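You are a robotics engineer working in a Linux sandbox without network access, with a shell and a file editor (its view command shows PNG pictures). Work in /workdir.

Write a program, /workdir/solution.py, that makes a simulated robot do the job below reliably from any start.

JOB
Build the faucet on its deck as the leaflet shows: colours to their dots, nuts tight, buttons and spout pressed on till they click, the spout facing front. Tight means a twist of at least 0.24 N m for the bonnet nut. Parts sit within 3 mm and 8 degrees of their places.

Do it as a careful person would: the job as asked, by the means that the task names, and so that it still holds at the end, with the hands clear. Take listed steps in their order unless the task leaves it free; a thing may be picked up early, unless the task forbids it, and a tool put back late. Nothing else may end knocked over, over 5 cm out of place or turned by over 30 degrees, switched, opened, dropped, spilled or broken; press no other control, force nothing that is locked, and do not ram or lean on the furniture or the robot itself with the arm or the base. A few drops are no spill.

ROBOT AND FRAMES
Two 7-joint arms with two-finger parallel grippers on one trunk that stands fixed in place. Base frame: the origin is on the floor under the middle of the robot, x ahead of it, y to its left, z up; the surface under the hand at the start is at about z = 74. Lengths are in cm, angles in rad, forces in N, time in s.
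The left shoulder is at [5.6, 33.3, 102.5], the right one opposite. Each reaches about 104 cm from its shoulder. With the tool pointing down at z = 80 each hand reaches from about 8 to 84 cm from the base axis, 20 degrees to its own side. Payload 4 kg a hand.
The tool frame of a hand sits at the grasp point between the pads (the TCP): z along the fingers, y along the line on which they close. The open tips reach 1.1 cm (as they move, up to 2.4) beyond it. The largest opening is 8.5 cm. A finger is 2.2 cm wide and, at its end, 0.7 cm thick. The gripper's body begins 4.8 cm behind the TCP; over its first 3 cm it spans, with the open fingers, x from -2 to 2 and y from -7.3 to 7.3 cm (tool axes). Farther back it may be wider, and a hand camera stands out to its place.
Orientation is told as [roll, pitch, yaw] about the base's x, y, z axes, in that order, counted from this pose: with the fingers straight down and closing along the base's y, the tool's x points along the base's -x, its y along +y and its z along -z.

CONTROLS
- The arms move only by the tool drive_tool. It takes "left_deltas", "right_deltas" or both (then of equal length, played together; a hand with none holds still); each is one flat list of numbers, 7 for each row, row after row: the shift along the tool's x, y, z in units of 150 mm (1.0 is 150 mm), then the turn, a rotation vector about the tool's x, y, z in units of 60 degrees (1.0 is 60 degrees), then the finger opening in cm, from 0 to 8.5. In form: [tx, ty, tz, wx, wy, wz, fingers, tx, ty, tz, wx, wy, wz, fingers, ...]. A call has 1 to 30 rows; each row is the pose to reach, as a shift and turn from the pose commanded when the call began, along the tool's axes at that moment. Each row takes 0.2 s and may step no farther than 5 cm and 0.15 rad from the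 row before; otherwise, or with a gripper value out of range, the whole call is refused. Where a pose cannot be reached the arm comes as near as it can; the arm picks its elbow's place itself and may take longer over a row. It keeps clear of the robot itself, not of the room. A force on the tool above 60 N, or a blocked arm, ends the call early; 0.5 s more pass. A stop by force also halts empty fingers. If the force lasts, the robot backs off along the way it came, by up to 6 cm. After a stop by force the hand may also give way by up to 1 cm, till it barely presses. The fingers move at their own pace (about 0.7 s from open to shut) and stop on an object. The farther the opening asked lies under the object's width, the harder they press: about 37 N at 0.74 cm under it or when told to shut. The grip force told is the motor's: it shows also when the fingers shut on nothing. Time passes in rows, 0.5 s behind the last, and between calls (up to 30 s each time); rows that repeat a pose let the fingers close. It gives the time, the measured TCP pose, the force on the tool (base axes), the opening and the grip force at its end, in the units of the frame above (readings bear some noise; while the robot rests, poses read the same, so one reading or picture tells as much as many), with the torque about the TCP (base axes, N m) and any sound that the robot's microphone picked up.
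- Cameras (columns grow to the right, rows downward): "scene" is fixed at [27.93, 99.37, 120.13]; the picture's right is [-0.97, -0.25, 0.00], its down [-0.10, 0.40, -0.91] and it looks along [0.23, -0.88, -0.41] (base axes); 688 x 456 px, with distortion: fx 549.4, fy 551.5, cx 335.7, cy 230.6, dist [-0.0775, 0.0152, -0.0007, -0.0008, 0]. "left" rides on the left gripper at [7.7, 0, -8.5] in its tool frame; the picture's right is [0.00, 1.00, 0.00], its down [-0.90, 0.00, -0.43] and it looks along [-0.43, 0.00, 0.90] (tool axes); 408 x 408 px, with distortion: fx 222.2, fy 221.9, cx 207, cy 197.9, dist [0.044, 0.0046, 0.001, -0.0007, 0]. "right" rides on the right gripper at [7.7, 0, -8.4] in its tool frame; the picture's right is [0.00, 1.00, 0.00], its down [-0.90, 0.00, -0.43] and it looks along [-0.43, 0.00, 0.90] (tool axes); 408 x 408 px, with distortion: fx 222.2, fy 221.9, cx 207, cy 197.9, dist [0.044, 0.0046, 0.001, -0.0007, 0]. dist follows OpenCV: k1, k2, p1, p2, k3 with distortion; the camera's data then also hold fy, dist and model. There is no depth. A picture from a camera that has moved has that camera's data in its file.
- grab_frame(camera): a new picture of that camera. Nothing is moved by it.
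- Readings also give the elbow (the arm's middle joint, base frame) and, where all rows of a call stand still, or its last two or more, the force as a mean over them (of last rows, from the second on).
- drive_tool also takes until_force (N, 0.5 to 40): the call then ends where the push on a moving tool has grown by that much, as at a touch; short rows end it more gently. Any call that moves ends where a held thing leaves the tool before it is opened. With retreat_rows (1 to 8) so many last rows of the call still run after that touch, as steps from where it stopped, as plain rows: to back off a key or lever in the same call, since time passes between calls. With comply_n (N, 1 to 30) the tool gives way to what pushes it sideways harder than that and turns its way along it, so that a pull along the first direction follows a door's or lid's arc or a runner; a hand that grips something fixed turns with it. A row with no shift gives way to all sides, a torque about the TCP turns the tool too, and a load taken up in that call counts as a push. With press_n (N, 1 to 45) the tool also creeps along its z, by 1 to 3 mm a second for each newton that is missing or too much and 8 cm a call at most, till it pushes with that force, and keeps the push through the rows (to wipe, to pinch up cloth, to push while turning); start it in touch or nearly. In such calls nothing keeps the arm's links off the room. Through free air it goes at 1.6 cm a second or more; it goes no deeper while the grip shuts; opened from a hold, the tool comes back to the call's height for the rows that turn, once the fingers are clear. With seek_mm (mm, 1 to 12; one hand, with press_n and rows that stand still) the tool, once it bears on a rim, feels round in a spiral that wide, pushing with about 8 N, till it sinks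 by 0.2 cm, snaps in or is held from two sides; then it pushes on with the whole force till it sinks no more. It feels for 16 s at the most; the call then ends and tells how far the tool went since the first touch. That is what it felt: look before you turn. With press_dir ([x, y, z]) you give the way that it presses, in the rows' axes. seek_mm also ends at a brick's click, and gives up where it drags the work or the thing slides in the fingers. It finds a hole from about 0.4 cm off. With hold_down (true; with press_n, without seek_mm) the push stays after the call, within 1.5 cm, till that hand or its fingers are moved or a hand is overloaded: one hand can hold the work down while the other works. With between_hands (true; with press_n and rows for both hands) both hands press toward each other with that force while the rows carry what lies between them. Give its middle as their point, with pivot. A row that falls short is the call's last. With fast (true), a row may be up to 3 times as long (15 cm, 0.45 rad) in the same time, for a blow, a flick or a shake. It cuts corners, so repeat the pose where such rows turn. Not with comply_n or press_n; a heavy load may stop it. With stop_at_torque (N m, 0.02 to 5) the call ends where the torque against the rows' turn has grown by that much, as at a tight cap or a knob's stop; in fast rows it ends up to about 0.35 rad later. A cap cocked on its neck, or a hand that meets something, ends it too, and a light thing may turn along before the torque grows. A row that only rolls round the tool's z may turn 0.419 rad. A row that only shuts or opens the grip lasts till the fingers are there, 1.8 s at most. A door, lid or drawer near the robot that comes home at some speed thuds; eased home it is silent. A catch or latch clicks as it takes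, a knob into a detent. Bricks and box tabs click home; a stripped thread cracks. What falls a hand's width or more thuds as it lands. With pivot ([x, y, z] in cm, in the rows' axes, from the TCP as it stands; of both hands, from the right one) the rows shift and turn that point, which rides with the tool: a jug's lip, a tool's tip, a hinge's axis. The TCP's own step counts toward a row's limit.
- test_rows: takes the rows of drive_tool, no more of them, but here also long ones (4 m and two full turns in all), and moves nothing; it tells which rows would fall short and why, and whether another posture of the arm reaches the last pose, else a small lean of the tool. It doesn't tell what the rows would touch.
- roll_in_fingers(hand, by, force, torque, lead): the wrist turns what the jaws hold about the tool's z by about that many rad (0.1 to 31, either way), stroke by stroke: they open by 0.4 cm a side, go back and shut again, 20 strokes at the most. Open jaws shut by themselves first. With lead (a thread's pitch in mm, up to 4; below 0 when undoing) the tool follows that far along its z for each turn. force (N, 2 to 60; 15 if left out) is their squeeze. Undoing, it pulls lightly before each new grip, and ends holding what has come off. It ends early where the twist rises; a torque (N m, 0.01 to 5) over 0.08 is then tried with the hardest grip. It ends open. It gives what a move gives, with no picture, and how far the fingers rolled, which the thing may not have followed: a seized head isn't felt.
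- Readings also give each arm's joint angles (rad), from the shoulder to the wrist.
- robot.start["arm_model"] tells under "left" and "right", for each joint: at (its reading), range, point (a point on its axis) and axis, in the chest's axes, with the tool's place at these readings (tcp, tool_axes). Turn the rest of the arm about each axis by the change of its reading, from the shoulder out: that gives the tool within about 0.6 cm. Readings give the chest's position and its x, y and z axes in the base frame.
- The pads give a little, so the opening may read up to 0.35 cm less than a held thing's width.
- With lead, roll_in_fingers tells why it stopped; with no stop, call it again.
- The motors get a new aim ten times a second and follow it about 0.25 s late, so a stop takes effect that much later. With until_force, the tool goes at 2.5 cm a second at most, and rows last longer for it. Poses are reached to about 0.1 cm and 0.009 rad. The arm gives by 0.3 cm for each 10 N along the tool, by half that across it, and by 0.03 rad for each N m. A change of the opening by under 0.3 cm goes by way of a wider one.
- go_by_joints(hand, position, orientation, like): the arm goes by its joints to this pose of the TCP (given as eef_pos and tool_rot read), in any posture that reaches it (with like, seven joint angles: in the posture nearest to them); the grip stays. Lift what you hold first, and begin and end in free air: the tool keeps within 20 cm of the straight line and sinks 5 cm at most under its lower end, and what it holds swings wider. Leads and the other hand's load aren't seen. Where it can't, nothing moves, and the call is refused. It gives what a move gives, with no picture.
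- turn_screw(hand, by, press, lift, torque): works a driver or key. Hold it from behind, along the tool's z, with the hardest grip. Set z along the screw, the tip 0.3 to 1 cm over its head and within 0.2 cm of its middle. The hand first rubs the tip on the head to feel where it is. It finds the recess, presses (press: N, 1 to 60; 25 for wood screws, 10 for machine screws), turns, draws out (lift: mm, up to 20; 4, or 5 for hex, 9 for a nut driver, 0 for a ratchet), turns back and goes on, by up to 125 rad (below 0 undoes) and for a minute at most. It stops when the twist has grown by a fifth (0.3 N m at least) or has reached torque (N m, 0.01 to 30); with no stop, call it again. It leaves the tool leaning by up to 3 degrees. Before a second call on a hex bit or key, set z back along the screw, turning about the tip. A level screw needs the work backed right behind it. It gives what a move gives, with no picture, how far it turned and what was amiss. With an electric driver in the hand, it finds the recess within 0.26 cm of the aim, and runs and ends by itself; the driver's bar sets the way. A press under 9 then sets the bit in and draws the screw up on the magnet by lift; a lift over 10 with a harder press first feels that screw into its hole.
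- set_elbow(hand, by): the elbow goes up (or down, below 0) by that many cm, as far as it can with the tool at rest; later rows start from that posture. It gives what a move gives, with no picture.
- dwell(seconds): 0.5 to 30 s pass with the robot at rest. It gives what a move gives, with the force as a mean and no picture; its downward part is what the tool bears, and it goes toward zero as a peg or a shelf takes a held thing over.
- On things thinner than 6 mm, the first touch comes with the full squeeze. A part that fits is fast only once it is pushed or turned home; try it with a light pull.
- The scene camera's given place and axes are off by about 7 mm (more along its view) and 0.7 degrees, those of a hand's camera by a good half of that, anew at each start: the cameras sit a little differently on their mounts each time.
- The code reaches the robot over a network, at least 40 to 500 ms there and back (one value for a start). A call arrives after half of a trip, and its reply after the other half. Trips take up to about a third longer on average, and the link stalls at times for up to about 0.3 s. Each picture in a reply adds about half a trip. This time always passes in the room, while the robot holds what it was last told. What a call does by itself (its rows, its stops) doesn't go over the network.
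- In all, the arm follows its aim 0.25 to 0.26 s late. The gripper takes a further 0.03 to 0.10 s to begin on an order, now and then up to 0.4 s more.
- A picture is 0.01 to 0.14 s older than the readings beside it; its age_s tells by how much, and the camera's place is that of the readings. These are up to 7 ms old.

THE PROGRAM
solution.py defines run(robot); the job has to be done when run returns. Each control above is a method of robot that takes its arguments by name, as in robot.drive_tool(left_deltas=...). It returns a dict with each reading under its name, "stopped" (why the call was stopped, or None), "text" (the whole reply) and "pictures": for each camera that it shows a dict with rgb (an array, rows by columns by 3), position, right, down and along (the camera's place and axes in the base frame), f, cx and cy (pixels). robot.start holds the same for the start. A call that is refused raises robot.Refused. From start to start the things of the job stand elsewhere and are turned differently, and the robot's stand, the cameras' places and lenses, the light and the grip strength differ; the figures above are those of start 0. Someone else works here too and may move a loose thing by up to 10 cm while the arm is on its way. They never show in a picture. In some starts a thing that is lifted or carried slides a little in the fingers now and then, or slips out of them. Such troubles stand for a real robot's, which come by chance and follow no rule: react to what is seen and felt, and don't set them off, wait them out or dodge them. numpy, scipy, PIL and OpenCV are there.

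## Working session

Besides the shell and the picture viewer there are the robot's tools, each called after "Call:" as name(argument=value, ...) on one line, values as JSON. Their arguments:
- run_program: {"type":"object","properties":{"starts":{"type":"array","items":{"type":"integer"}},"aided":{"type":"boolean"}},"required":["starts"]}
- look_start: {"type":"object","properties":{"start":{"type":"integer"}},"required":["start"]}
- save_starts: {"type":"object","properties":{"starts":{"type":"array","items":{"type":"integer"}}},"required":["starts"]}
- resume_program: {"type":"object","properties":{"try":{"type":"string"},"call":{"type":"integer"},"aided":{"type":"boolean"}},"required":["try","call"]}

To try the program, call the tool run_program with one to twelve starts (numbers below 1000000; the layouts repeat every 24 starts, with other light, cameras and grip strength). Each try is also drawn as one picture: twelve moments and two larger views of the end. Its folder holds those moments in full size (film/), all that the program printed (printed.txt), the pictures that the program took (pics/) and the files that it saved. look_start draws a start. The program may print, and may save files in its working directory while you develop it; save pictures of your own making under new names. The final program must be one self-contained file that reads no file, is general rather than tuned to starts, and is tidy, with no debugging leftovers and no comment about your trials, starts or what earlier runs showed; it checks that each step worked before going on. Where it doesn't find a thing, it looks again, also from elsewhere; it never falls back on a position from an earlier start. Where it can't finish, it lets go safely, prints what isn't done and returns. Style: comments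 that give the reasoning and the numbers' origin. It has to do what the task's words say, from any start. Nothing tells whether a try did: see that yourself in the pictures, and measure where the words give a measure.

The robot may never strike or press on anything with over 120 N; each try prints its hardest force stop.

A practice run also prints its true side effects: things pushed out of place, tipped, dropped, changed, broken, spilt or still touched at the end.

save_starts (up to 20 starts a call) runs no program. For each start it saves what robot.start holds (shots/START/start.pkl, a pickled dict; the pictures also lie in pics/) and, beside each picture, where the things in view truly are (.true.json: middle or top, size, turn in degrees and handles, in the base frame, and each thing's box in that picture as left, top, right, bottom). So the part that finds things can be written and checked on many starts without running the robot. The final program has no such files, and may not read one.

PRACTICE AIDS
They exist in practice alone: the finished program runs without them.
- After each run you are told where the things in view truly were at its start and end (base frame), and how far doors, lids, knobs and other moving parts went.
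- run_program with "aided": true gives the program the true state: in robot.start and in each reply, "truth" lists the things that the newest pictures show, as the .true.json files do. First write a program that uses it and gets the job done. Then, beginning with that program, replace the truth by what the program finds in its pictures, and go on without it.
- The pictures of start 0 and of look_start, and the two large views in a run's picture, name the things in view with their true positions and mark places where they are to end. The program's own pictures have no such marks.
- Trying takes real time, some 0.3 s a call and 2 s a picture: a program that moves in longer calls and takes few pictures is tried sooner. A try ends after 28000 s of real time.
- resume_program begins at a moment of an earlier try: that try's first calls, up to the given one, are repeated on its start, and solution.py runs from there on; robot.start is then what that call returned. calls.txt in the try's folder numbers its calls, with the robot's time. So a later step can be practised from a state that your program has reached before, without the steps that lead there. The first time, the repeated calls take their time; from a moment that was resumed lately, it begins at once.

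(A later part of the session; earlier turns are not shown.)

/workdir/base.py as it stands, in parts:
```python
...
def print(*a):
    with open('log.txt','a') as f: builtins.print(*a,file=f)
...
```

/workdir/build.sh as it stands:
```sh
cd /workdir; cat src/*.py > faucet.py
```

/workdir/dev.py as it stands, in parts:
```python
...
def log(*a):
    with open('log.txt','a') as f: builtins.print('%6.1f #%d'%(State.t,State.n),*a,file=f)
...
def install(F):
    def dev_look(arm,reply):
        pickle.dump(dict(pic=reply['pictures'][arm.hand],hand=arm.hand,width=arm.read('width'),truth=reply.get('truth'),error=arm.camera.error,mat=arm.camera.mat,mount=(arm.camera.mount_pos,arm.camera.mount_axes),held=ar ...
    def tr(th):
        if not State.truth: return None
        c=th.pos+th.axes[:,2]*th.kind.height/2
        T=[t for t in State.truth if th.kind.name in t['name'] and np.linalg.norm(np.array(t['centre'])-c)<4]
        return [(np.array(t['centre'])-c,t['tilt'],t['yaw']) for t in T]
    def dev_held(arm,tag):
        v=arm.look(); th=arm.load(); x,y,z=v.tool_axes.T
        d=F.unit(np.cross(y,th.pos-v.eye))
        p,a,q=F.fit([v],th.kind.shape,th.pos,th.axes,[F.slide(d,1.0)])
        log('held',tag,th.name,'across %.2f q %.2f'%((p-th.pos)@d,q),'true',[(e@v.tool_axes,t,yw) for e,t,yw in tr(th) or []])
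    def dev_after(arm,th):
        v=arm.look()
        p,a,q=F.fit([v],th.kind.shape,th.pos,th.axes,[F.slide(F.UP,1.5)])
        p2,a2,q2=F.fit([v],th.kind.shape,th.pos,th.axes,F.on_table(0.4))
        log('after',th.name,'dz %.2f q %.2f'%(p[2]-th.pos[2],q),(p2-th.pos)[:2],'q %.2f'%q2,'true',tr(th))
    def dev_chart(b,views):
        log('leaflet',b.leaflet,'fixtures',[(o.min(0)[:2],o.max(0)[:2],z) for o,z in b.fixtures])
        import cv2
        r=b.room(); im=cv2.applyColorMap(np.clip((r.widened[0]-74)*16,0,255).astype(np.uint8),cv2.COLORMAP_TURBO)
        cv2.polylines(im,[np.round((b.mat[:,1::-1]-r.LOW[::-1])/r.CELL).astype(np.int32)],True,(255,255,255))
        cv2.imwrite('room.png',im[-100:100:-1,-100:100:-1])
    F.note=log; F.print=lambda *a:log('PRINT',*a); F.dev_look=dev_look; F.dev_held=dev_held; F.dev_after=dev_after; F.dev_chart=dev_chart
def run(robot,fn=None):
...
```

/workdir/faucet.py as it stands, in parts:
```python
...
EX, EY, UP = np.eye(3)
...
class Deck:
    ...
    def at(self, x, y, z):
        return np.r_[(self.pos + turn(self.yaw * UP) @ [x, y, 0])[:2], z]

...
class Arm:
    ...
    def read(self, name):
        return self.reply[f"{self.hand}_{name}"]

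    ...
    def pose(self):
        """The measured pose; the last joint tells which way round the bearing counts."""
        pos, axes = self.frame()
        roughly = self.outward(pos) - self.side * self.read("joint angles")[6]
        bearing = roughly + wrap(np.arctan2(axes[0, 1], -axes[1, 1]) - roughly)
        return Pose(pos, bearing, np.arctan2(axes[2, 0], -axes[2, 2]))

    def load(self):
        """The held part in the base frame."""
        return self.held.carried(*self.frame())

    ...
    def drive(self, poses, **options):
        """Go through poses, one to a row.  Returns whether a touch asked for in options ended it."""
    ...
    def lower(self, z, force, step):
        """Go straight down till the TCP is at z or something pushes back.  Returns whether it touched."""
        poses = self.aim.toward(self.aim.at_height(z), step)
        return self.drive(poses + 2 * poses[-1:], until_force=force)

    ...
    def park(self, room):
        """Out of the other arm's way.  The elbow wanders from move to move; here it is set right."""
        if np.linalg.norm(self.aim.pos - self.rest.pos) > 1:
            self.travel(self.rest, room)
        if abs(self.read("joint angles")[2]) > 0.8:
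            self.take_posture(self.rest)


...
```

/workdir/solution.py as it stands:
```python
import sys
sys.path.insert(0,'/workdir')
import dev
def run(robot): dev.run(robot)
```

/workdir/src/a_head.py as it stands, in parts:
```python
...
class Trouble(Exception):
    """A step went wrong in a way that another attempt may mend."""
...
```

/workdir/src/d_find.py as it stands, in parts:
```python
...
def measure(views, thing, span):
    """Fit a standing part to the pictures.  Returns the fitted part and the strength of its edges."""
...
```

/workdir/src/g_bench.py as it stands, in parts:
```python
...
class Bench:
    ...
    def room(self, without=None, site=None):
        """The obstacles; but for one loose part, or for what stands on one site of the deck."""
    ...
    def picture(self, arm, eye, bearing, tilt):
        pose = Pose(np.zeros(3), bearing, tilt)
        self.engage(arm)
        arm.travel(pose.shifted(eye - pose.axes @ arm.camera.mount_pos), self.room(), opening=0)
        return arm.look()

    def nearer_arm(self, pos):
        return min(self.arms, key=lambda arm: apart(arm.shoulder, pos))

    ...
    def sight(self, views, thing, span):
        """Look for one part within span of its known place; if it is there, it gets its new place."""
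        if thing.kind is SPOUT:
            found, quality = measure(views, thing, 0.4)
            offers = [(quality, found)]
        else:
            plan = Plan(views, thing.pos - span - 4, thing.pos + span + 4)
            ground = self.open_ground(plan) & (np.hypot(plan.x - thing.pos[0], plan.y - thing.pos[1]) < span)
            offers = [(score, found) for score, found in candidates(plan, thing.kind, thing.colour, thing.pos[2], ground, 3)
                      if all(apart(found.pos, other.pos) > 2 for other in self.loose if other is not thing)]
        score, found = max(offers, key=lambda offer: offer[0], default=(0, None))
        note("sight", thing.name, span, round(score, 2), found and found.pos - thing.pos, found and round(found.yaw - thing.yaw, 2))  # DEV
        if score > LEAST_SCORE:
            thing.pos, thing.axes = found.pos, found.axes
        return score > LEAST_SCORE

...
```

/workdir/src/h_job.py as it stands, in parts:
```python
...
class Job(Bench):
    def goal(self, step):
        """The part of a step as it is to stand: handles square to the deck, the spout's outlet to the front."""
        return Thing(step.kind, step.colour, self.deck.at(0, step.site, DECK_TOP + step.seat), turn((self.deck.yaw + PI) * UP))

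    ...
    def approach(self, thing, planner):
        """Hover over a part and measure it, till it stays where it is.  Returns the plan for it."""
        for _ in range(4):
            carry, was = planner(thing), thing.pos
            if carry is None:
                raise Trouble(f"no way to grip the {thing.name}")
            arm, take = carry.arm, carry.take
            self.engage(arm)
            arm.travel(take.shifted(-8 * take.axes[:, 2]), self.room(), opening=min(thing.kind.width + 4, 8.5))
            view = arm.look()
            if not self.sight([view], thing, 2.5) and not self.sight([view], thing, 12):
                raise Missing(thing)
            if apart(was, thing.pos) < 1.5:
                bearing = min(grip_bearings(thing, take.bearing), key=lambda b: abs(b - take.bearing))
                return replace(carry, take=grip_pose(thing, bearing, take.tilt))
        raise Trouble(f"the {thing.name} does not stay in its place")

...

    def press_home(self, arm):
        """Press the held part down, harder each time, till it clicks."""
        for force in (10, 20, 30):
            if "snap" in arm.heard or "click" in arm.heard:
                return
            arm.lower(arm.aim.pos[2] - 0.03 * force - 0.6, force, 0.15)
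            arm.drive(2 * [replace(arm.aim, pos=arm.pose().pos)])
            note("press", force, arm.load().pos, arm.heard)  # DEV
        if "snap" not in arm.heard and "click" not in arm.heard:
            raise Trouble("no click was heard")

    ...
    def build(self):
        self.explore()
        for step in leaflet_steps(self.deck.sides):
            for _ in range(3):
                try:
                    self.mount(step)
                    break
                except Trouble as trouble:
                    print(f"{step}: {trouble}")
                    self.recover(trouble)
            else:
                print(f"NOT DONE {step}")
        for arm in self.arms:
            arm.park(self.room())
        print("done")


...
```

View /workdir/runs/012_start19/film.png

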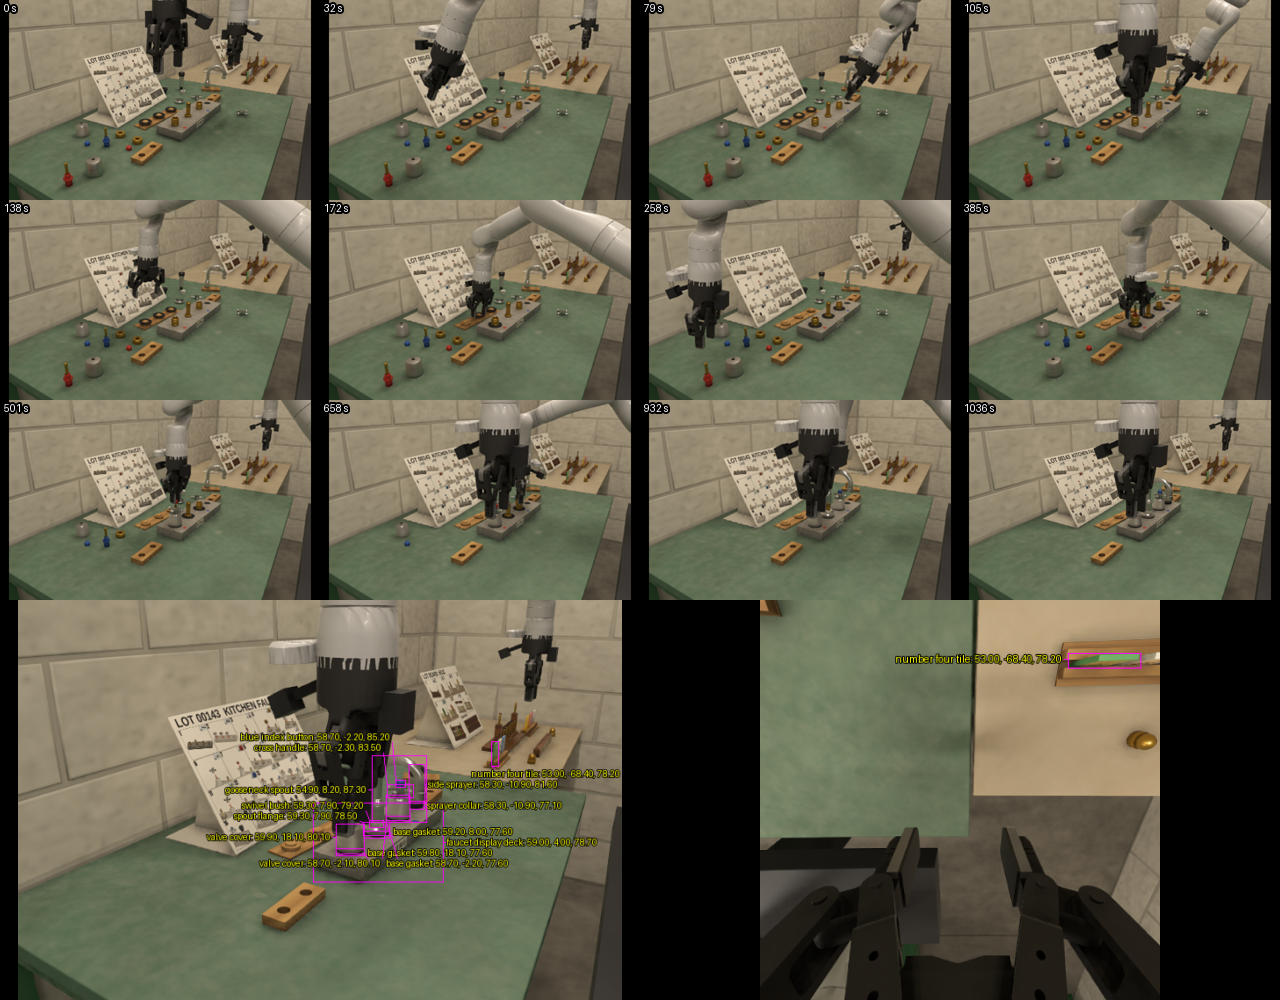

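```bash
cd /workdir && cat > summ.py <<'E'
import sys,re,glob
def summ(d,full=False):
    out=[];seeks=[]
    for l in open(d+'/log.txt'):
        l=l.rstrip().replace('array','').replace('np.float64','')
        m=re.match(r' *([\d.]+) #(\d+) (.*)',l)
        if not m: out.append(l); continue
        t,n,s=m.groups(); keep=False
        if s.startswith(('PRINT','CRASH','press','!')): keep=True
        if s.startswith('missing') and s!='missing []': keep=True
        if s.startswith('END'): keep=True
        if s.startswith('calibration'): keep=float(s.split()[1])>0.12; s=s[:20]
        if s.startswith('sight'):
            v=re.search(r'\[(.*?)\]',s); sc=float(re.search(r' (2\.5|12) ([\d.]+)',s).group(2))
            keep=sc<0.3 or not v or max(abs(float(x)) for x in v.group(1).split())>0.4
        if s.startswith('held'):
            a=float(re.search(r'across (\S+)',s).group(1)); v=re.search(r'true \[\(+\[(.*?)\]\), (\d+)',s)
            keep=abs(a)>0.3 or bool(v and (max(abs(float(x)) for x in v.group(1).split(','))>0.3 or int(v.group(2))>3))
        if s.startswith('after'):
            v=re.search(r'true \[\(+\[(.*?)\]\), (\d+)',s); keep=bool(v and (max(abs(float(x)) for x in v.group(1).split(','))>0.25 or int(v.group(2))>2))
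        if s.startswith('plan'): keep=s.endswith('None')
        if s.startswith('  .'):
            if 'seek_mm' in s: seeks.append(n)
            keep=bool(re.search(r"thud|pop|crack|reach|block|above 60|left the tool",s))
            s=re.sub(r' j \[.*?\]','',s)
        if s.startswith('roll'): keep='torque' in s and not 16<float(s.split()[1])<22
        if keep: out.append(f'{t} #{n} {s[:230]}')
    print('==',d,'seeks',len(seeks)); print('\n'.join(out))
for a in sys.argv[1:]:
    for d in sorted(glob.glob(f'runs/{a}*'),key=lambda d:int(d.split('start')[1])): summ(d)
E
python3 summ.py 012; grep -E "#(148|149|150|151|280|281) " runs/012_start0/log.txt | cut -c1-250; grep -E "spout" runs/012_start19/log.txt | grep -v flange | cut -c1-220; python3 -c "
import pickle,glob
for f in sorted(glob.glob('runs/012_start0/p0*.pkl')):
    for t in pickle.load(open(f,'rb'))['truth'] or []:
        if 'goose' in t['name'] or 'holder' in t['name']: print(f,t)
" | awk 'NR<3 || NR%10==0' | cut -c1-250; ls -la --time-style=full-iso runs/012_start0/{log.txt,solution.py,film.png}
```

```text
== runs/012_start0 seeks 10
446.4 #151 held above valve cover across 0.62 q 0.20 true [(([-0.03, -0.05,  1.8 ]), 0, -114.0)]
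505.7 #159 PRINT valve cover at the left valve: the valve cover did not go on
596.1 #201 sight red index button 2.5 0.61 [ 1.13 -0.87  0.  ] 0.0
864.1 #281   . drive r 20  [65.32, -22.13, 80.13] [-0.002, 0.0, -2.496] F [-0.3, 2.9, 2.2] w 1.8 0.1 stopped in row 12 (right hand): the held thing left the tool
864.1 #281 PRINT cross handle at the right valve: the part left the fingers
1184.0 #422 PRINT done
1184.0 #422 END cpu 17.916317256
== runs/012_start19 seeks 7
230.3 #90 held gripped gasket across -0.02 q 0.36 true [(([ 0.02,  0.07, -0.1 ]), 4, -98.0)]
237.9 #95 held above gasket across -0.05 q 0.35 true [(([ 0.02,  0.02, -0.12]), 4, -95.0)]
273.1 #111 held above red cartridge across 0.61 q 0.47 true [(([-0.02,  0.06,  0.05]), 0, 109.0)]
929.7 #322 held above spout across 0.50 q 0.41 true []
946.9 #327 press 10 [58.96  7.99 79.98]
950.8 #329 press 20 [59.27  7.96 79.87] snap
955.7 #333 plan sprayer collar at the sprayer hole [ 88.29 -22.21  74.  ] None
983.4 #347 sight sprayer collar 2.5 0.23 [ 0.04 -0.06  0.  ] 0.12
1035.5 #375 PRINT done
1035.5 #375 END cpu 15.07826072
 439.3 #148 held gripped valve cover across -0.07 q 0.29 true [(array([-0.08, -0.05, -0.05]), 0, -70.0)]
 445.0 #149   . drive l 22  [54.94, 12.59, 91.23] [0.004, 0.004, 2.744] F [-0.3, -0.1, -0.4] w 4.6 36.7 j [ 0.3  0.6 -0.1  1.4  0.1  1.1 -0. ]  
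 446.4 #150   . drive l 3  [55.0, 12.48, 90.14] [0.004, 0.004, 2.744] F [0.1, 0.2, -0.6] w 4.6 37.1 j [ 0.3  0.7 -0.1  1.4  0.1  1.1 -0. ]  
 446.4 #151 held above valve cover across 0.62 q 0.20 true [(array([-0.03, -0.05,  1.8 ]), 0, -114.0)]
 860.6 #280 held gripped cross handle across 0.01 q 0.40 true [(array([-0.07,  0.03,  0.  ]), 0, -16.0)]
 864.1 #281   . drive r 20  [65.32, -22.13, 80.13] [-0.002, 0.0, -2.496] F [-0.3, 2.9, 2.2] w 1.8 0.1 j [ 0.2  0.9 -0.   1.2  0.   1.   0.5] stopped in row 12 (right hand): the held thing left the tool 
 864.1 #281 PRINT cross handle at the right valve: the part left the fingers
  66.4 #27 spout [ 67.4 -40.9  74. ] 0.2944633986655007 (array([ 69.76, -40.09,  75.1 ]), np.float64(-2.772324512207631), array([-0.07, -0.03,  1.  ]))
 904.3 #311 plan spout at the middle post [ 69.76 -40.55  75.1 ] ('right', np.float64(1.43), Pose(pos=array([ 69.56, -40.62,  85.54]), bearing=np.float64(0.36446075908249453), tilt=0.12), np.float64(-0.05))
 910.6 #313 sight spout 2.5 0.34 [-0.15 -0.08  0.  ] -0.01
 919.7 #317 grip spout 1.82 32.8 [ 0.05 -0.04  0.02] 0.35 0.12
 919.7 #318 held gripped spout across -0.04 q 0.37 true []
 929.7 #322 held above spout across 0.50 q 0.41 true []
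 932.0 #323 insert spout at the middle post True 2.89 [ 0.08 -0.02] 
 943.0 #325 insert spout at the middle post True -0.08 [-0.37  0.06] 
 955.7 #333 after spout dz 0.06 q 0.34 [-0.01 -0.03] q 0.35 true []
-rw-r--r-- 1 agent agent 1398323 1970-01-01 00:00:00.000000000 +0000 runs/012_start0/film.png
-rw-r--r-- 1 agent agent   69638 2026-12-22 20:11:32.361687478 +0000 runs/012_start0/log.txt
-rw-r--r-- 1 agent agent      83 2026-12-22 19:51:50.703938731 +0000 runs/012_start0/solution.py
```

View /workdir/runs/012_start19/room.png

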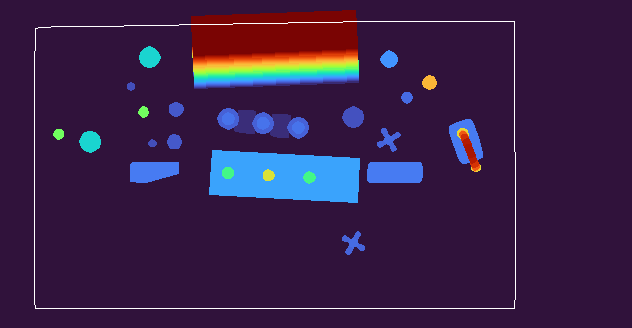

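```bash
cd /workdir && grep -h -B2 "seek_mm" runs/012_start*/log.txt | grep -v '^--' | grep -v until_force | sed -E 's/ j \[[^]]*\]//; s/\{.press_n.: 8, .seek_mm.: 4\}//' | cut -c1-250 | head -36; grep -E "#(323|324|325|326|327|328|329|330) +\." runs/012_start19/log.txt | cut -c1-250
```

```text
 153.8 #60 insert gasket at the left valve True 2.45 [-0.02 -0.08] 
 173.6 #61   . drive l 1  [54.94, 12.42, 79.49] [-0.002, 0.0, 2.471] F [-1.9, 0.5, 10.7] w 5.08 36.9  {'the left tool went since the first touch': [0.01, 0.03, 0.0]}
 243.8 #98 insert gasket at the right valve True 1.55 [-0.02 -0.11] 
 253.8 #99   . drive r 1  [55.05, -7.86, 79.5] [0.0, -0.009, -2.41] F [-0.3, -0.6, 0.8] w 5.14 37.0 stopped in row 1 (right hand): it sank and bears again, or is held from two sides {'the right tool went since the first touch': [0.07, 0.15, -0.35]}
 452.5 #152 insert valve cover at the left valve True 1.84 [ 0.07 -0.05] 
 459.5 #153   . drive l 1  [54.71, 12.54, 83.74] [0.005, 0.023, 2.732] F [1.2, 0.2, 0.5] w 4.6 37.1 stopped in row 1 (left hand): it sank and bears again, or is held from two sides {'the left tool went since the first touch': [-0.3, 0.11, 0.01]}
 460.8 #154 insert valve cover at the left valve True 1.83 [-0.15  0.01] 
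 478.2 #155   . drive l 1  [54.85, 12.61, 83.71] [0.012, 0.023, 2.709] F [-4.1, 0.2, 8.6] w 4.6 36.7  {'the left tool went since the first touch': [0.13, 0.1, -0.01]}
 479.5 #156 insert valve cover at the left valve True 1.83 [-0.02  0.09] 
 496.8 #157   . drive l 1  [54.95, 12.59, 83.69] [0.013, 0.023, 2.728] F [-3.1, -3.7, 4.7] w 4.6 37.0  {'the left tool went since the first touch': [0.07, -0.03, 0.0]}
 498.2 #158 insert valve cover at the left valve True 1.8 [0.07 0.07] 
 505.7 #159   . drive l 1  [54.65, 12.48, 83.67] [0.008, 0.047, 2.733] F [-0.3, 0.5, -0.3] w 4.6 36.9 stopped in row 1 (left hand): it sank and bears again, or is held from two sides {'the left tool went since the first touch': [-0.26, -0.12, -0.01]}
 824.8 #266 insert valve cover at the right valve True 2.81 [-0.01  0.02] 
 833.9 #267   . drive l 1  [54.3, -7.44, 82.14] [-0.003, 0.52, 2.443] F [-1.0, -0.1, -0.2] w 4.47 36.8 stopped in row 1 (left hand): it sank and bears again, or is held from two sides {'the left tool went since the first touch': [-0.19, 0.09, -0.01]}
 935.6 #314 insert cross handle at the right valve True 2.77 [ 0. -0.] 
 940.0 #315   . drive r 1  [54.87, -8.03, 85.17] [0.003, 0.002, -2.356] F [0.3, -0.3, -0.5] w 3.25 36.7 stopped in row 1 (right hand): it sank and bears again, or is held from two sides {'the right tool went since the first touch': [-0.14, -0.14, -2.
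1013.1 #350 insert swivel bush at the middle post True 4.3 [-0.02 -0.  ] 
1034.7 #351   . drive r 1  [54.95, 2.36, 80.97] [0.004, -0.021, -2.267] F [-3.1, -6.8, 10.8] w 2.8 36.7  {'the right tool went since the first touch': [0.05, 0.12, -0.02]}
1127.6 #400 insert sprayer collar at the sprayer hole True 1.75 [ 0.02 -0.02] 
1146.0 #401   . drive r 1  [54.98, -16.53, 79.77] [-0.007, -0.002, -1.965] F [-12.4, -2.2, 8.3] w 4.21 37.1  {'the right tool went since the first touch': [0.12, 0.04, 0.0]}
 186.8 #77 insert gasket at the middle post True 0.66 [ 0.12 -0.01] 
 204.2 #78   . drive l 1  [59.17, 7.99, 79.61] [-0.002, 0.12, 2.691] F [-0.9, 1.0, 9.2] w 5.03 32.7  {'the left tool went since the first touch': [-0.21, 0.07, -0.32]}
 503.1 #181 insert red index button at the left valve True 0.78 [ 0.11 -0.08] 
 507.0 #182   . drive l 1  [59.9, 18.09, 87.26] [0.002, -0.012, 2.873] F [-1.4, 1.2, 0.7] w 1.89 32.8 stopped in row 1 (left hand): it sank and bears again, or is held from two sides {'the left tool went since the first touch': [-0.1, 0.09, -0.73], '
 535.0 #198 insert blue cartridge at the right valve True 1.99 [-0.01  0.01] 
 538.8 #199   . drive l 1  [58.53, -2.13, 85.5] [0.0, 0.124, 2.555] F [-0.8, 0.8, -0.1] w 0.85 32.4 stopped in row 1 (left hand): it sank and bears again, or is held from two sides {'the left tool went since the first touch': [-0.05, 0.04, -1.93]}
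 731.5 #239 insert valve cover at the right valve True 3.31 [ 0.08 -0.07] 
 751.0 #240   . drive l 1  [57.91, -1.52, 82.22] [-0.005, 0.524, 2.496] F [-3.6, -0.6, 8.6] w 4.43 32.5  {'the left tool went since the first touch': [-0.24, 0.36, -0.03]}
 822.8 #274 insert blue index button at the right valve True 0.74 [-0.05  0.09] 
 825.3 #275   . drive l 1  [58.24, -1.95, 87.38] [-0.002, 0.246, 2.553] F [0.3, -1.4, 0.2] w 1.87 32.8 stopped in row 1 (left hand): it sank and bears again, or is held from two sides {'the left tool went since the first touch': [-0.04, -0.02, -0.08]
 860.2 #291 insert swivel bush at the middle post True 3.84 [0.01 0.13] 
 871.6 #292   . drive r 1  [59.28, 7.97, 81.09] [0.003, 0.113, -2.227] F [-0.2, -1.0, 1.4] w 2.77 32.8 stopped in row 1 (right hand): it sank and bears again, or is held from two sides {'the right tool went since the first touch': [0.08, 0.06, -0.01]
 932.0 #323 insert spout at the middle post True 2.89 [ 0.08 -0.02] 
 941.4 #324   . drive r 1  [58.84, 8.08, 90.58] [0.007, 0.119, 3.086] F [2.7, 0.1, -3.4] w 1.82 33.1 stopped in row 1 (right hand): it sank and bears again, or is held from two sides {'the right tool went since the first touch': [-0.42, 0.16, -2.96]}
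 932.0 #323   . drive r 17 {'until_force': 4} [59.26, 7.93, 93.55] [0.002, 0.122, 3.084] F [0.6, -0.6, -1.5] w 1.82 32.8 j [ 0.7  0.9  0.1  0.8 -0.   1.4 -0.7] stopped in row 6 (right hand): the force on the tool changed by as much as was asked 
 941.4 #324   . drive r 1 {'press_n': 8, 'seek_mm': 4} [58.84, 8.08, 90.58] [0.007, 0.119, 3.086] F [2.7, 0.1, -3.4] w 1.82 33.1 j [ 0.7  0.9  0.1  0.9  0.   1.3 -0.7] stopped in row 1 (right hand): it sank and bears again, or is held from two sides 
 943.0 #325   . drive r 4 {'until_force': 4} [58.86, 8.08, 90.58] [0.009, 0.117, 3.088] F [0.6, 0.1, -1.4] w 1.82 32.9 j [ 0.7  0.9  0.1  0.9  0.   1.3 -0.7] stopped in row 4 (right hand): the force on the tool changed by as much as was asked 
 945.7 #326   . drive r 8 {'until_force': 10} [58.88, 8.07, 90.44] [0.007, 0.117, 3.086] F [0.7, -1.4, -0.1] w 1.82 33.0 j [ 0.7  0.9  0.1  0.9  0.   1.3 -0.7] stopped in row 8 (right hand): the force on the tool changed by as much as was asked 
 946.9 #327   . drive r 2  [58.88, 8.07, 90.44] [0.007, 0.117, 3.086] F [-0.2, 0.2, 0.6] w 1.82 32.2 j [ 0.7  0.9  0.1  0.9  0.   1.3 -0.7]  
 949.6 #328   . drive r 10 {'until_force': 20} [59.13, 7.99, 90.33] [0.002, 0.126, 3.084] F [1.4, -2.8, 12.7] w 1.82 33.1 j [ 0.7  0.9  0.1  0.9  0.   1.3 -0.7]  {'heard': 'snap'}
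 950.8 #329   . drive r 2  [59.14, 7.99, 90.33] [0.002, 0.122, 3.084] F [-1.0, -1.2, -0.3] w 1.82 33.2 j [ 0.7  0.9  0.1  0.9  0.   1.3 -0.7]  
 952.0 #330   . drive r 2  [59.14, 7.99, 90.33] [0.002, 0.122, 3.084] F [-1.3, -1.8, -0.1] w 1.82 32.9 j [ 0.7  0.9  0.1  0.9  0.   1.3 -0.7]  
```

```bash
cd /workdir && python3 - <<'E'
p='src/h_job.py'; s=open(p).read()
a=s.index("        for _ in range(4):\n            touched"); b=s.index("    def press_home")
s=s[:a]+'''        was, seeks = np.inf, 0
        for _ in range(10):
            # A chamfer's sideways push ends the call too, but leaves the hand nearer the middle.
            touched = arm.lower(seated.pos[2] - 0.6, 4 if was == np.inf else 7, 0.3)
            high = arm.load().pos[2] - goal.pos[2]
            note("insert", step, touched, round(high, 2), arm.load().pos[:2] - goal.pos[:2], arm.heard)  # DEV
            if high < 0.45:
                return
            if high > was - 0.1:
                if seeks == 2:
                    break
                arm.drive([arm.aim], press_n=8, seek_mm=4, press_dir=(-UP @ arm.aim.axes).tolist())
                arm.aim, seeks = arm.pose(), seeks + 1
            was = high
        raise Trouble(f"the {step.kind.name} did not go on")

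'''+s[b:]
s=s.replace('''        print("done")''','''        print("done")
        dev_final(self)  # DEV''')
open(p,'w').write(s)
p='src/g_bench.py'; s=open(p).read()
s=s.replace('''            found, quality = measure(views, thing, 0.4)
            offers = [(quality, found)]''','''            # Seen end-on, its place cannot be bettered, only confirmed.
            offers = [(measure(views, thing, 0.3)[1], thing)]''')
open(p,'w').write(s)
p='dev.py'; s=open(p).read()
s=s.replace("    F.note=log;","""    def dev_final(b):
        for y in (9,-9):
            b.picture(b.nearer_arm(b.deck.at(0,y,0)),b.deck.at(-8,y,110),0.0,0.445)
        for a in b.arms: a.park(b.room())
        log('deck',b.deck)
    F.dev_final=dev_final
    F.note=log;""")
open(p,'w').write(s)
E
sh build.sh; python3 -c "import faucet"
```

```text
(no output)
```

Call:
run_program(starts=[1,2,3,4,5,6,7,8,9,10,11,12], aided=true)

```text
start 1: the simulator could not run this start; take another

start 2: the simulator could not run this start; take another

start 3: the program ran to its end; ended at 1123 s after 350 calls; force stops 0; side effects: none; picture: runs/013_start3/film.png
truly, at the start (base frame, cm): faucet display deck middle [56.5, 0.0, 78.7], turned -89.0 degrees; base gasket middle [69.0, 10.3, 75.6], turned -90.0 degrees; base gasket middle [69.0, 1.5, 75.6], turned -90.0 degrees; base gasket middle [69.0, -7.3, 75.6], turned -90.0 degrees; red cartridge middle [50.1, 46.5, 77.6], turned -99.0 degrees; valve cover middle [37.1, 24.7, 76.3], turned 80.0 degrees; cross handle middle [42.5, -26.4, 75.0], turned -129.0 degrees; blue cartridge middle [63.7, 32.8, 77.6], turned -142.0 degrees; valve cover middle [70.6, 24.6, 76.3], turned 128.0 degrees; cross handle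 middle [72.1, -22.7, 75.0], turned -30.0 degrees; spout flange middle [53.9, -44.9, 74.7], turned -43.0 degrees; swivel bush middle [42.2, -10.3, 75.0], turned -27.0 degrees; sprayer collar middle [69.4, -31.5, 75.5], turned -30.0 degrees; side sprayer middle [72.9, -14.8, 79.4], turned 8.0 degrees; bonnet nut middle [72.7, 35.0, 74.8], turned -18.0 degrees; red index button middle [82.3, 38.8, 74.7], turned 107.0 degrees
truly, at the end (base frame, cm): faucet display deck middle [56.5, 0.0, 78.7], turned -89.0 degrees; base gasket middle [56.4, 4.1, 77.6], turned -94.0 degrees; base gasket middle [56.5, -6.2, 77.6], turned -26.0 degrees; valve cover middle [56.3, 14.2, 80.1], turned 75.0 degrees; cross handle middle [56.4, 14.2, 83.5], turned -89.0 degrees; valve cover middle [56.5, -6.1, 80.1], turned 98.0 degrees; cross handle middle [56.6, -6.1, 83.5], turned 91.0 degrees; spout flange middle [56.5, 4.1, 78.5], turned 21.0 degrees; swivel bush middle [56.5, 4.1, 79.2], turned -8.0 degrees; sprayer collar middle [56.7, -14.7, 77.1], turned 33.0 degrees; side sprayer middle [56.7, -14.7, 81.6], turned 12.0 degrees; red index button middle [56.4, 14.2, 85.2], turned 82.0 degrees; blue index button middle [56.6, -6.1, 85.2], turned -170.0 degrees; gooseneck spout middle [52.1, 4.0, 87.3], turned -89.0 degrees; number four tile middle [48.0, -73.4, 78.2], turned -90.0 degrees; cartridge holder middle [55.0, 31.5, 74.8], turned -90.0 degrees

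start 4: the program ran to its end; ended at 1297 s after 423 calls; force stops 0; side effects: none; picture: runs/013_start4/film.png
truly, at the start (base frame, cm): faucet display deck middle [56.8, -11.8, 78.7], turned -89.0 degrees; base gasket middle [69.0, 0.5, 75.6], turned -91.0 degrees; base gasket middle [68.8, -8.3, 75.6], turned -91.0 degrees; base gasket middle [68.6, -17.1, 75.6], turned -91.0 degrees; red cartridge middle [47.2, 4.7, 77.6], turned -132.0 degrees; valve cover middle [64.9, 42.8, 76.3], turned -159.0 degrees; blue cartridge middle [44.5, 28.0, 77.6], turned 31.0 degrees; valve cover middle [73.0, 18.6, 76.3], turned -97.0 degrees; spout flange middle [38.5, -26.9, 74.7], turned -22.0 degrees; swivel bush middle [45.0, -41.1, 75.0], turned 19.0 degrees; sprayer collar middle [67.9, -30.6, 75.5], turned -133.0 degrees; side sprayer middle [47.4, -60.2, 79.4], turned 42.0 degrees; bonnet nut middle [62.1, 26.0, 74.8], turned 69.0 degrees; red index button middle [69.9, 26.7, 74.7], turned 73.0 degrees; bonnet nut middle [63.6, 10.8, 74.8], turned -156.0 degrees; blue index button middle [51.7, 31.6, 74.7], turned 103.0 degrees
truly, at the end (base frame, cm): faucet display deck middle [56.8, -11.8, 78.7], turned -89.0 degrees; base gasket middle [56.5, 2.5, 77.6], turned -86.0 degrees; valve cover middle [56.4, 2.5, 80.1], turned 161.0 degrees; cross handle middle [56.9, -18.0, 83.5], turned -178.0 degrees; valve cover middle [56.9, -17.9, 80.1], turned -130.0 degrees; cross handle middle [56.5, 2.4, 83.5], turned 91.0 degrees; spout flange middle [56.7, -7.7, 78.5], turned 8.0 degrees; swivel bush middle [56.7, -7.7, 79.2], turned 71.0 degrees; sprayer collar middle [57.2, -26.6, 77.1], turned 172.0 degrees; side sprayer middle [47.4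, -60.2, 79.4], turned 42.0 degrees; red index button middle [56.5, 2.4, 85.2], turned 64.0 degrees; blue index button middle [56.9, -17.9, 85.2], turned 105.0 degrees; gooseneck spout middle [52.4, -7.8, 87.3], turned -90.0 degrees; sprayer holder middle [55.0, -38.5, 75.0], turned -90.0 degrees; spout holder middle [66.7, -52.9, 76.3], turned -89.0 degrees; number four tile middle [48.0, -83.4, 78.2], turned -90.0 degrees

start 5: the program did not end by itself; ended at 77 s after 28 calls; force stops 0; side effects: none; picture: runs/013_start5/film.png
truly, at the start (base frame, cm): faucet display deck middle [57.7, -8.2, 78.7], turned -86.0 degrees; base gasket middle [71.0, -3.3, 75.6], turned -89.0 degrees; base gasket middle [71.1, -12.1, 75.6], turned -89.0 degrees; base gasket middle [71.2, -20.9, 75.6], turned -89.0 degrees; red cartridge middle [72.9, 37.8, 77.6], turned -163.0 degrees; valve cover middle [38.5, 18.5, 76.3], turned -39.0 degrees; cross handle middle [42.0, -30.7, 75.0], turned -79.0 degrees; blue cartridge middle [69.5, 5.5, 77.6], turned 13.0 degrees; valve cover middle [75.1, 26.7, 76.3], turned 76.0 degrees; cross handle middle [89.0, -38.6, 75.0], turned -108.0 degrees; spout flange middle [65.6, -33.5, 74.7], turned -121.0 degrees; swivel bush middle [63.2, -60.0, 75.0], turned -2.0 degrees; sprayer collar middle [87.8, -48.3, 75.5], turned 0.0 degrees; side sprayer middle [75.2, -40.4, 79.4], turned -28.0 degrees; bonnet nut middle [72.4, 18.8, 74.8], turned 123.0 degrees; red index button middle [68.1, 34.7, 74.7], turned 82.0 degrees
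truly, at the end (base frame, cm): faucet display deck middle [57.7, -8.2, 78.7], turned -86.0 degrees; base gasket middle [71.0, -3.3, 75.6], turned -89.0 degrees; base gasket middle [71.1, -12.1, 75.6], turned -89.0 degrees; base gasket middle [71.2, -20.9, 75.6], turned -89.0 degrees; red cartridge middle [72.9, 37.8, 77.6], turned -163.0 degrees; valve cover middle [38.5, 18.5, 76.3], turned -39.0 degrees; cross handle middle [42.0, -30.7, 75.0], turned -79.0 degrees; blue cartridge middle [69.5, 5.5, 77.6], turned 13.0 degrees; valve cover middle [75.1, 26.7, 76.3], turned 76.0 degrees; cross handle middle [89.0, -38.6, 75.0], turned -108.0 degrees; spout flange middle [65.6, -33.5, 74.7], turned -121.0 degrees; swivel bush middle [63.2, -60.0, 75.0], turned -2.0 degrees; sprayer collar middle [87.8, -48.3, 75.5], turned 0.0 degrees; side sprayer middle [75.2, -40.4, 79.4], turned -28.0 degrees; bonnet nut middle [72.4, 18.8, 74.8], turned 123.0 degrees; red index button middle [68.1, 34.7, 74.7], turned 82.0 degrees

start 6: the program ran to its end; ended at 1324 s after 388 calls; force stops 0; side effects: none; picture: runs/013_start6/film.png
truly, at the start (base frame, cm): faucet display deck middle [55.0, -8.0, 78.7], turned -83.0 degrees; base gasket middle [69.4, -4.1, 75.6], turned -82.0 degrees; base gasket middle [70.6, -12.8, 75.6], turned -82.0 degrees; base gasket middle [71.7, -21.6, 75.6], turned -82.0 degrees; red cartridge middle [63.9, 18.1, 77.6], turned -18.0 degrees; valve cover middle [78.4, 22.8, 76.3], turned -90.0 degrees; cross handle middle [70.5, -35.0, 75.0], turned -90.0 degrees; blue cartridge middle [42.3, 17.4, 77.6], turned -105.0 degrees; valve cover middle [51.3, 34.1, 76.3], turned -8.0 degrees; cross handle middle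 [76.3, -46.4, 75.0], turned 12.0 degrees; spout flange middle [62.9, -32.7, 74.7], turned 5.0 degrees; swivel bush middle [82.0, -35.8, 75.0], turned 83.0 degrees; sprayer collar middle [41.3, -31.4, 75.5], turned 71.0 degrees; side sprayer middle [46.3, -52.2, 79.4], turned -70.0 degrees; bonnet nut middle [66.8, 24.9, 74.8], turned 105.0 degrees; red index button middle [70.2, 19.9, 74.7], turned 106.0 degrees
truly, at the end (base frame, cm): faucet display deck middle [55.0, -8.0, 78.7], turned -83.0 degrees; base gasket middle [54.5, -4.0, 77.6], turned -101.0 degrees; base gasket middle [53.2, 6.1, 77.6], turned -83.0 degrees; valve cover middle [55.8, -14.0, 80.1], turned -119.0 degrees; cross handle middle [53.2, 6.1, 83.5], turned 7.0 degrees; valve cover middle [53.1, 6.1, 80.1], turned -40.0 degrees; cross handle middle [55.8, -14.2, 83.5], turned 97.0 degrees; spout flange middle [54.6, -4.0, 78.5], turned 51.0 degrees; swivel bush middle [54.5, -4.1, 79.2], turned 145.0 degrees; sprayer collar middle [56.8, -22.8, 77.1], turned 28.0 degrees; side sprayer middle [56.8, -22.8, 81.6], turned -34.0 degrees; red index button middle [53.2, 6.1, 85.2], turned 89.0 degrees; blue index button middle [55.8, -14.2, 85.2], turned 62.0 degrees; gooseneck spout middle [50.2, -4.6, 87.3], turned -83.0 degrees; sprayer holder middle [55.0, -38.5, 75.0], turned -90.0 degrees; spout holder middle [64.9, -52.1, 76.3], turned -109.0 degrees

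start 7: the program ran to its end; ended at 1211 s after 405 calls; force stops 0; side effects: none; picture: runs/013_start7/film.png
truly, at the start (base frame, cm): faucet display deck middle [58.1, -2.0, 78.7], turned -89.0 degrees; base gasket middle [70.8, 6.4, 75.6], turned -96.0 degrees; base gasket middle [69.9, -2.4, 75.6], turned -96.0 degrees; base gasket middle [69.1, -11.1, 75.6], turned -96.0 degrees; red cartridge middle [43.8, 12.8, 77.6], turned 20.0 degrees; valve cover middle [70.9, 26.6, 76.3], turned -125.0 degrees; cross handle middle [32.3, -33.9, 75.0], turned -114.0 degrees; blue cartridge middle [46.1, 41.4, 77.6], turned -174.0 degrees; valve cover middle [80.8, 32.5, 76.3], turned -105.0 degrees; cross handle middle [68.3, -37.7, 75.0], turned -26.0 degrees; spout flange middle [52.1, -46.1, 74.7], turned -83.0 degrees; swivel bush middle [47.4, -8.4, 75.0], turned 27.0 degrees; sprayer collar middle [69.6, -23.4, 75.5], turned -59.0 degrees; side sprayer middle [81.9, -32.7, 79.4], turned 162.0 degrees; bonnet nut middle [50.4, 36.1, 74.8], turned 174.0 degrees; red index button middle [60.2, 28.5, 74.7], turned 62.0 degrees
truly, at the end (base frame, cm): faucet display deck middle [58.1, -2.0, 78.7], turned -89.0 degrees; base gasket middle [58.3, -8.2, 77.6], turned -81.0 degrees; base gasket middle [58.0, 2.0, 77.6], turned -81.0 degrees; valve cover middle [57.9, 12.2, 80.1], turned -140.0 degrees; cross handle middle [57.9, 12.2, 83.5], turned -89.0 degrees; valve cover middle [58.2, -8.1, 80.1], turned -143.0 degrees; cross handle middle [58.3, -8.2, 83.5], turned -89.0 degrees; spout flange middle [58.1, 1.9, 78.5], turned 33.0 degrees; swivel bush middle [58.1, 2.0, 79.2], turned 43.0 degrees; sprayer collar middle [58.4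, -16.9, 77.1], turned -6.0 degrees; side sprayer middle [58.4, -16.9, 81.6], turned 179.0 degrees; red index button middle [57.9, 12.2, 85.2], turned 60.0 degrees; blue index button middle [58.3, -8.2, 85.2], turned -115.0 degrees; gooseneck spout middle [53.8, 2.0, 87.3], turned -89.0 degrees; sprayer holder middle [55.0, -33.5, 75.0], turned -90.0 degrees; number four tile middle [48.0, -78.4, 78.2], turned -90.0 degrees

start 8: the simulator could not run this start; take another

start 9: the simulator could not run this start; take another

start 10: the simulator could not run this start; take another

start 11: the program did not end by itself; ended at 90 s after 37 calls; force stops 0; side effects: none; picture: runs/013_start11/film.png
truly, at the start (base frame, cm): faucet display deck middle [61.0, -11.3, 78.7], turned -90.0 degrees; base gasket middle [75.9, -0.8, 75.6], turned -97.0 degrees; base gasket middle [74.9, -9.6, 75.6], turned -97.0 degrees; base gasket middle [73.9, -18.3, 75.6], turned -97.0 degrees; red cartridge middle [52.2, -14.7, 77.6], turned 108.0 degrees; valve cover middle [42.6, 4.8, 76.3], turned -95.0 degrees; cross handle middle [83.4, -43.8, 75.0], turned 79.0 degrees; blue cartridge middle [88.2, 14.9, 77.6], turned -24.0 degrees; valve cover middle [59.1, 28.3, 76.3], turned -11.0 degrees; cross handle middle [49.5, -52.4, 75.0], turned -123.0 degrees; spout flange middle [74.3, -36.5, 74.7], turned 165.0 degrees; swivel bush middle [75.6, -43.7, 75.0], turned 47.0 degrees; sprayer collar middle [68.8, -49.8, 75.5], turned 73.0 degrees; side sprayer middle [49.7, -35.2, 79.4], turned 98.0 degrees; bonnet nut middle [75.1, 20.6, 74.8], turned 86.0 degrees; red index button middle [70.1, 30.3, 74.7], turned -100.0 degrees
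truly, at the end (base frame, cm): faucet display deck middle [61.0, -11.3, 78.7], turned -90.0 degrees; base gasket middle [75.9, -0.8, 75.6], turned -97.0 degrees; base gasket middle [74.9, -9.6, 75.6], turned -97.0 degrees; base gasket middle [73.9, -18.3, 75.6], turned -97.0 degrees; red cartridge middle [52.2, -14.7, 77.6], turned 108.0 degrees; valve cover middle [42.6, 4.8, 76.3], turned -95.0 degrees; cross handle middle [83.4, -43.8, 75.0], turned 79.0 degrees; blue cartridge middle [88.2, 14.9, 77.6], turned -24.0 degrees; cross handle middle [49.5, -52.4, 75.0], turned -123.0 degrees; spout flange middle [74.3, -36.5, 74.7], turned 165.0 degrees; swivel bush middle [75.6, -43.7, 75.0], turned 47.0 degrees; sprayer collar middle [68.8, -49.8, 75.5], turned 73.0 degrees; side sprayer middle [49.7, -35.2, 79.4], turned 98.0 degrees; bonnet nut middle [75.1, 20.6, 74.8], turned 86.0 degrees; bonnet nut middle [70.9, 14.3, 74.8], turned 59.0 degrees; blue index button middle [78.2, 26.2, 74.7], turned 18.0 degrees

start 12: the simulator could not run this start; take another
```

```bash
cd /workdir; free -m; cat /sys/fs/cgroup/memory.max /sys/fs/cgroup/memory.peak /sys/fs/cgroup/memory.events 2>/dev/null; df -h . | tail -1; ls runs | grep 013; for s in 5 11; do tail -3 runs/013_start$s/printed.txt; done; for d in runs/013*; do echo $d $(tail -1 $d/log.txt | cut -c1-80); done
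```

```text
               total        used        free      shared  buff/cache   available
Mem:            3984         313        3662          13         229        3670
Swap:              0           0           0
/dev/vda        252G  2.2G   79G   3% /
013_start1
013_start10
013_start11
013_start12
013_start2
013_start3
013_start4
013_start5
013_start6
013_start7
013_start8
013_start9
runs/013_start1 62.5 #22 . drive r 15 [64.74, -58.09, 96.9] [0.002, 0.447, -3.14] F [-0.2,
runs/013_start10 171.2 #45 . drive r 25 [55.19, 4.09, 89.39] [0.003, 0.1, 2.044] F [0.4, -0.3
runs/013_start11 82.9 #35 . drive l 25 [57.72, -11.0, 89.45] [0.004, 0.1, -2.038] F [0.1, -0
runs/013_start12 59.4 #22 . drive r 15 [64.7, -57.91, 97.13] [0.0, 0.443, -3.136] F [-0.6, -
runs/013_start2 182.5 #45 . drive r 25 [54.06, 3.23, 89.49] [0.002, 0.1, 2.039] F [-0.2, 0.8
runs/013_start3 1122.6 #350 END cpu 129.782731603
runs/013_start4 1296.9 #423 END cpu 134.856363802
runs/013_start5 77.0 #28 . drive r 11 [41.99, -51.98, 99.98] [0.0, 0.004, -3.138] F [0.3, -
runs/013_start6 1324.2 #388 END cpu 133.59765310199998
runs/013_start7 1210.5 #405 END cpu 138.598451275
runs/013_start8 61.5 #22 . drive r 15 [64.73, -57.89, 96.9] [-0.002, 0.445, -3.142] F [0.5,
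runs/013_start9 119.9 #27 spout [ 73. -57.7 74. ] 0.24374181403619175 (array([ 74.22, -55.59,
```

```bash
cd /workdir && python3 summ.py 013_start3 013_start4 013_start6 013_start7
```

```text
== runs/013_start3 seeks 2
63.5 #27 missing [('sprayer collar', None, 1)]
1020.9 #307 held above spout across 0.54 q 0.41 true []
1098.2 #344 PRINT done
1122.6 #350 END cpu 129.782731603
== runs/013_start4 seeks 2
66.2 #27 missing [('side sprayer', None, 1)]
209.4 #46 missing [('side sprayer', None, 1)]
1072.2 #331 press 10 [56.65 -7.8  79.89] snap
1083.0 #337 sight sprayer collar 2.5 0.29 [-0.06 -0.09  0.  ] 0.0
1106.2 #349 PRINT side sprayer at the sprayer hole: the part is not in sight
1160.2 #371 missing [('side sprayer', None, 1)]
1160.2 #371 PRINT side sprayer at the sprayer hole: the part is not in sight
1212.3 #393 missing [('side sprayer', None, 1)]
1212.3 #393 PRINT side sprayer at the sprayer hole: the part is not in sight
1264.5 #415 missing [('side sprayer', None, 1)]
1264.5 #415 PRINT NOT DONE side sprayer at the sprayer hole
1272.7 #417 PRINT done
1296.9 #423 END cpu 134.856363802
== runs/013_start6 seeks 4
68.7 #27 missing [('cartridge', 'red', 1)]
244.2 #45 missing [('cartridge', 'red', 1)]
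303.9 #67 held gripped gasket across -0.12 q 0.42 true [(([-0.01, -0.05, -0.1 ]), 4, -83.0)]
313.1 #71 held above gasket across -0.15 q 0.54 true [(([-0.04, -0.03, -0.16]), 4, -100.0)]
358.9 #92 PRINT red cartridge at the left valve: the part is not in sight
1196.3 #340 held gripped spout across -1.06 q 0.26 true []
1298.6 #382 PRINT done
1324.2 #388 END cpu 133.59765310199998
== runs/013_start7 seeks 5
64.4 #27 missing [('cartridge', 'red', 1)]
314.4 #89 held gripped gasket across -0.11 q 0.42 true [(([-0.  ,  0.08, -0.1 ]), 4, -96.0)]
321.1 #93 held above gasket across -0.07 q 0.56 true [(([-0.01, -0.04, -0.15]), 4, -81.0)]
1001.5 #313   . drive r 25  [53.2, -38.37, 80.73] [-0.002, 0.005, -2.576] F [0.7, 2.5, 0.2] w 3.68 0.1 stopped in row 7 (right hand): the held thing left the tool
1001.5 #313 PRINT spout flange at the middle post: the part left the fingers
1111.6 #361 held above spout across 0.51 q 0.38 true []
1186.7 #399 PRINT done
1210.5 #405 END cpu 138.598451275
```

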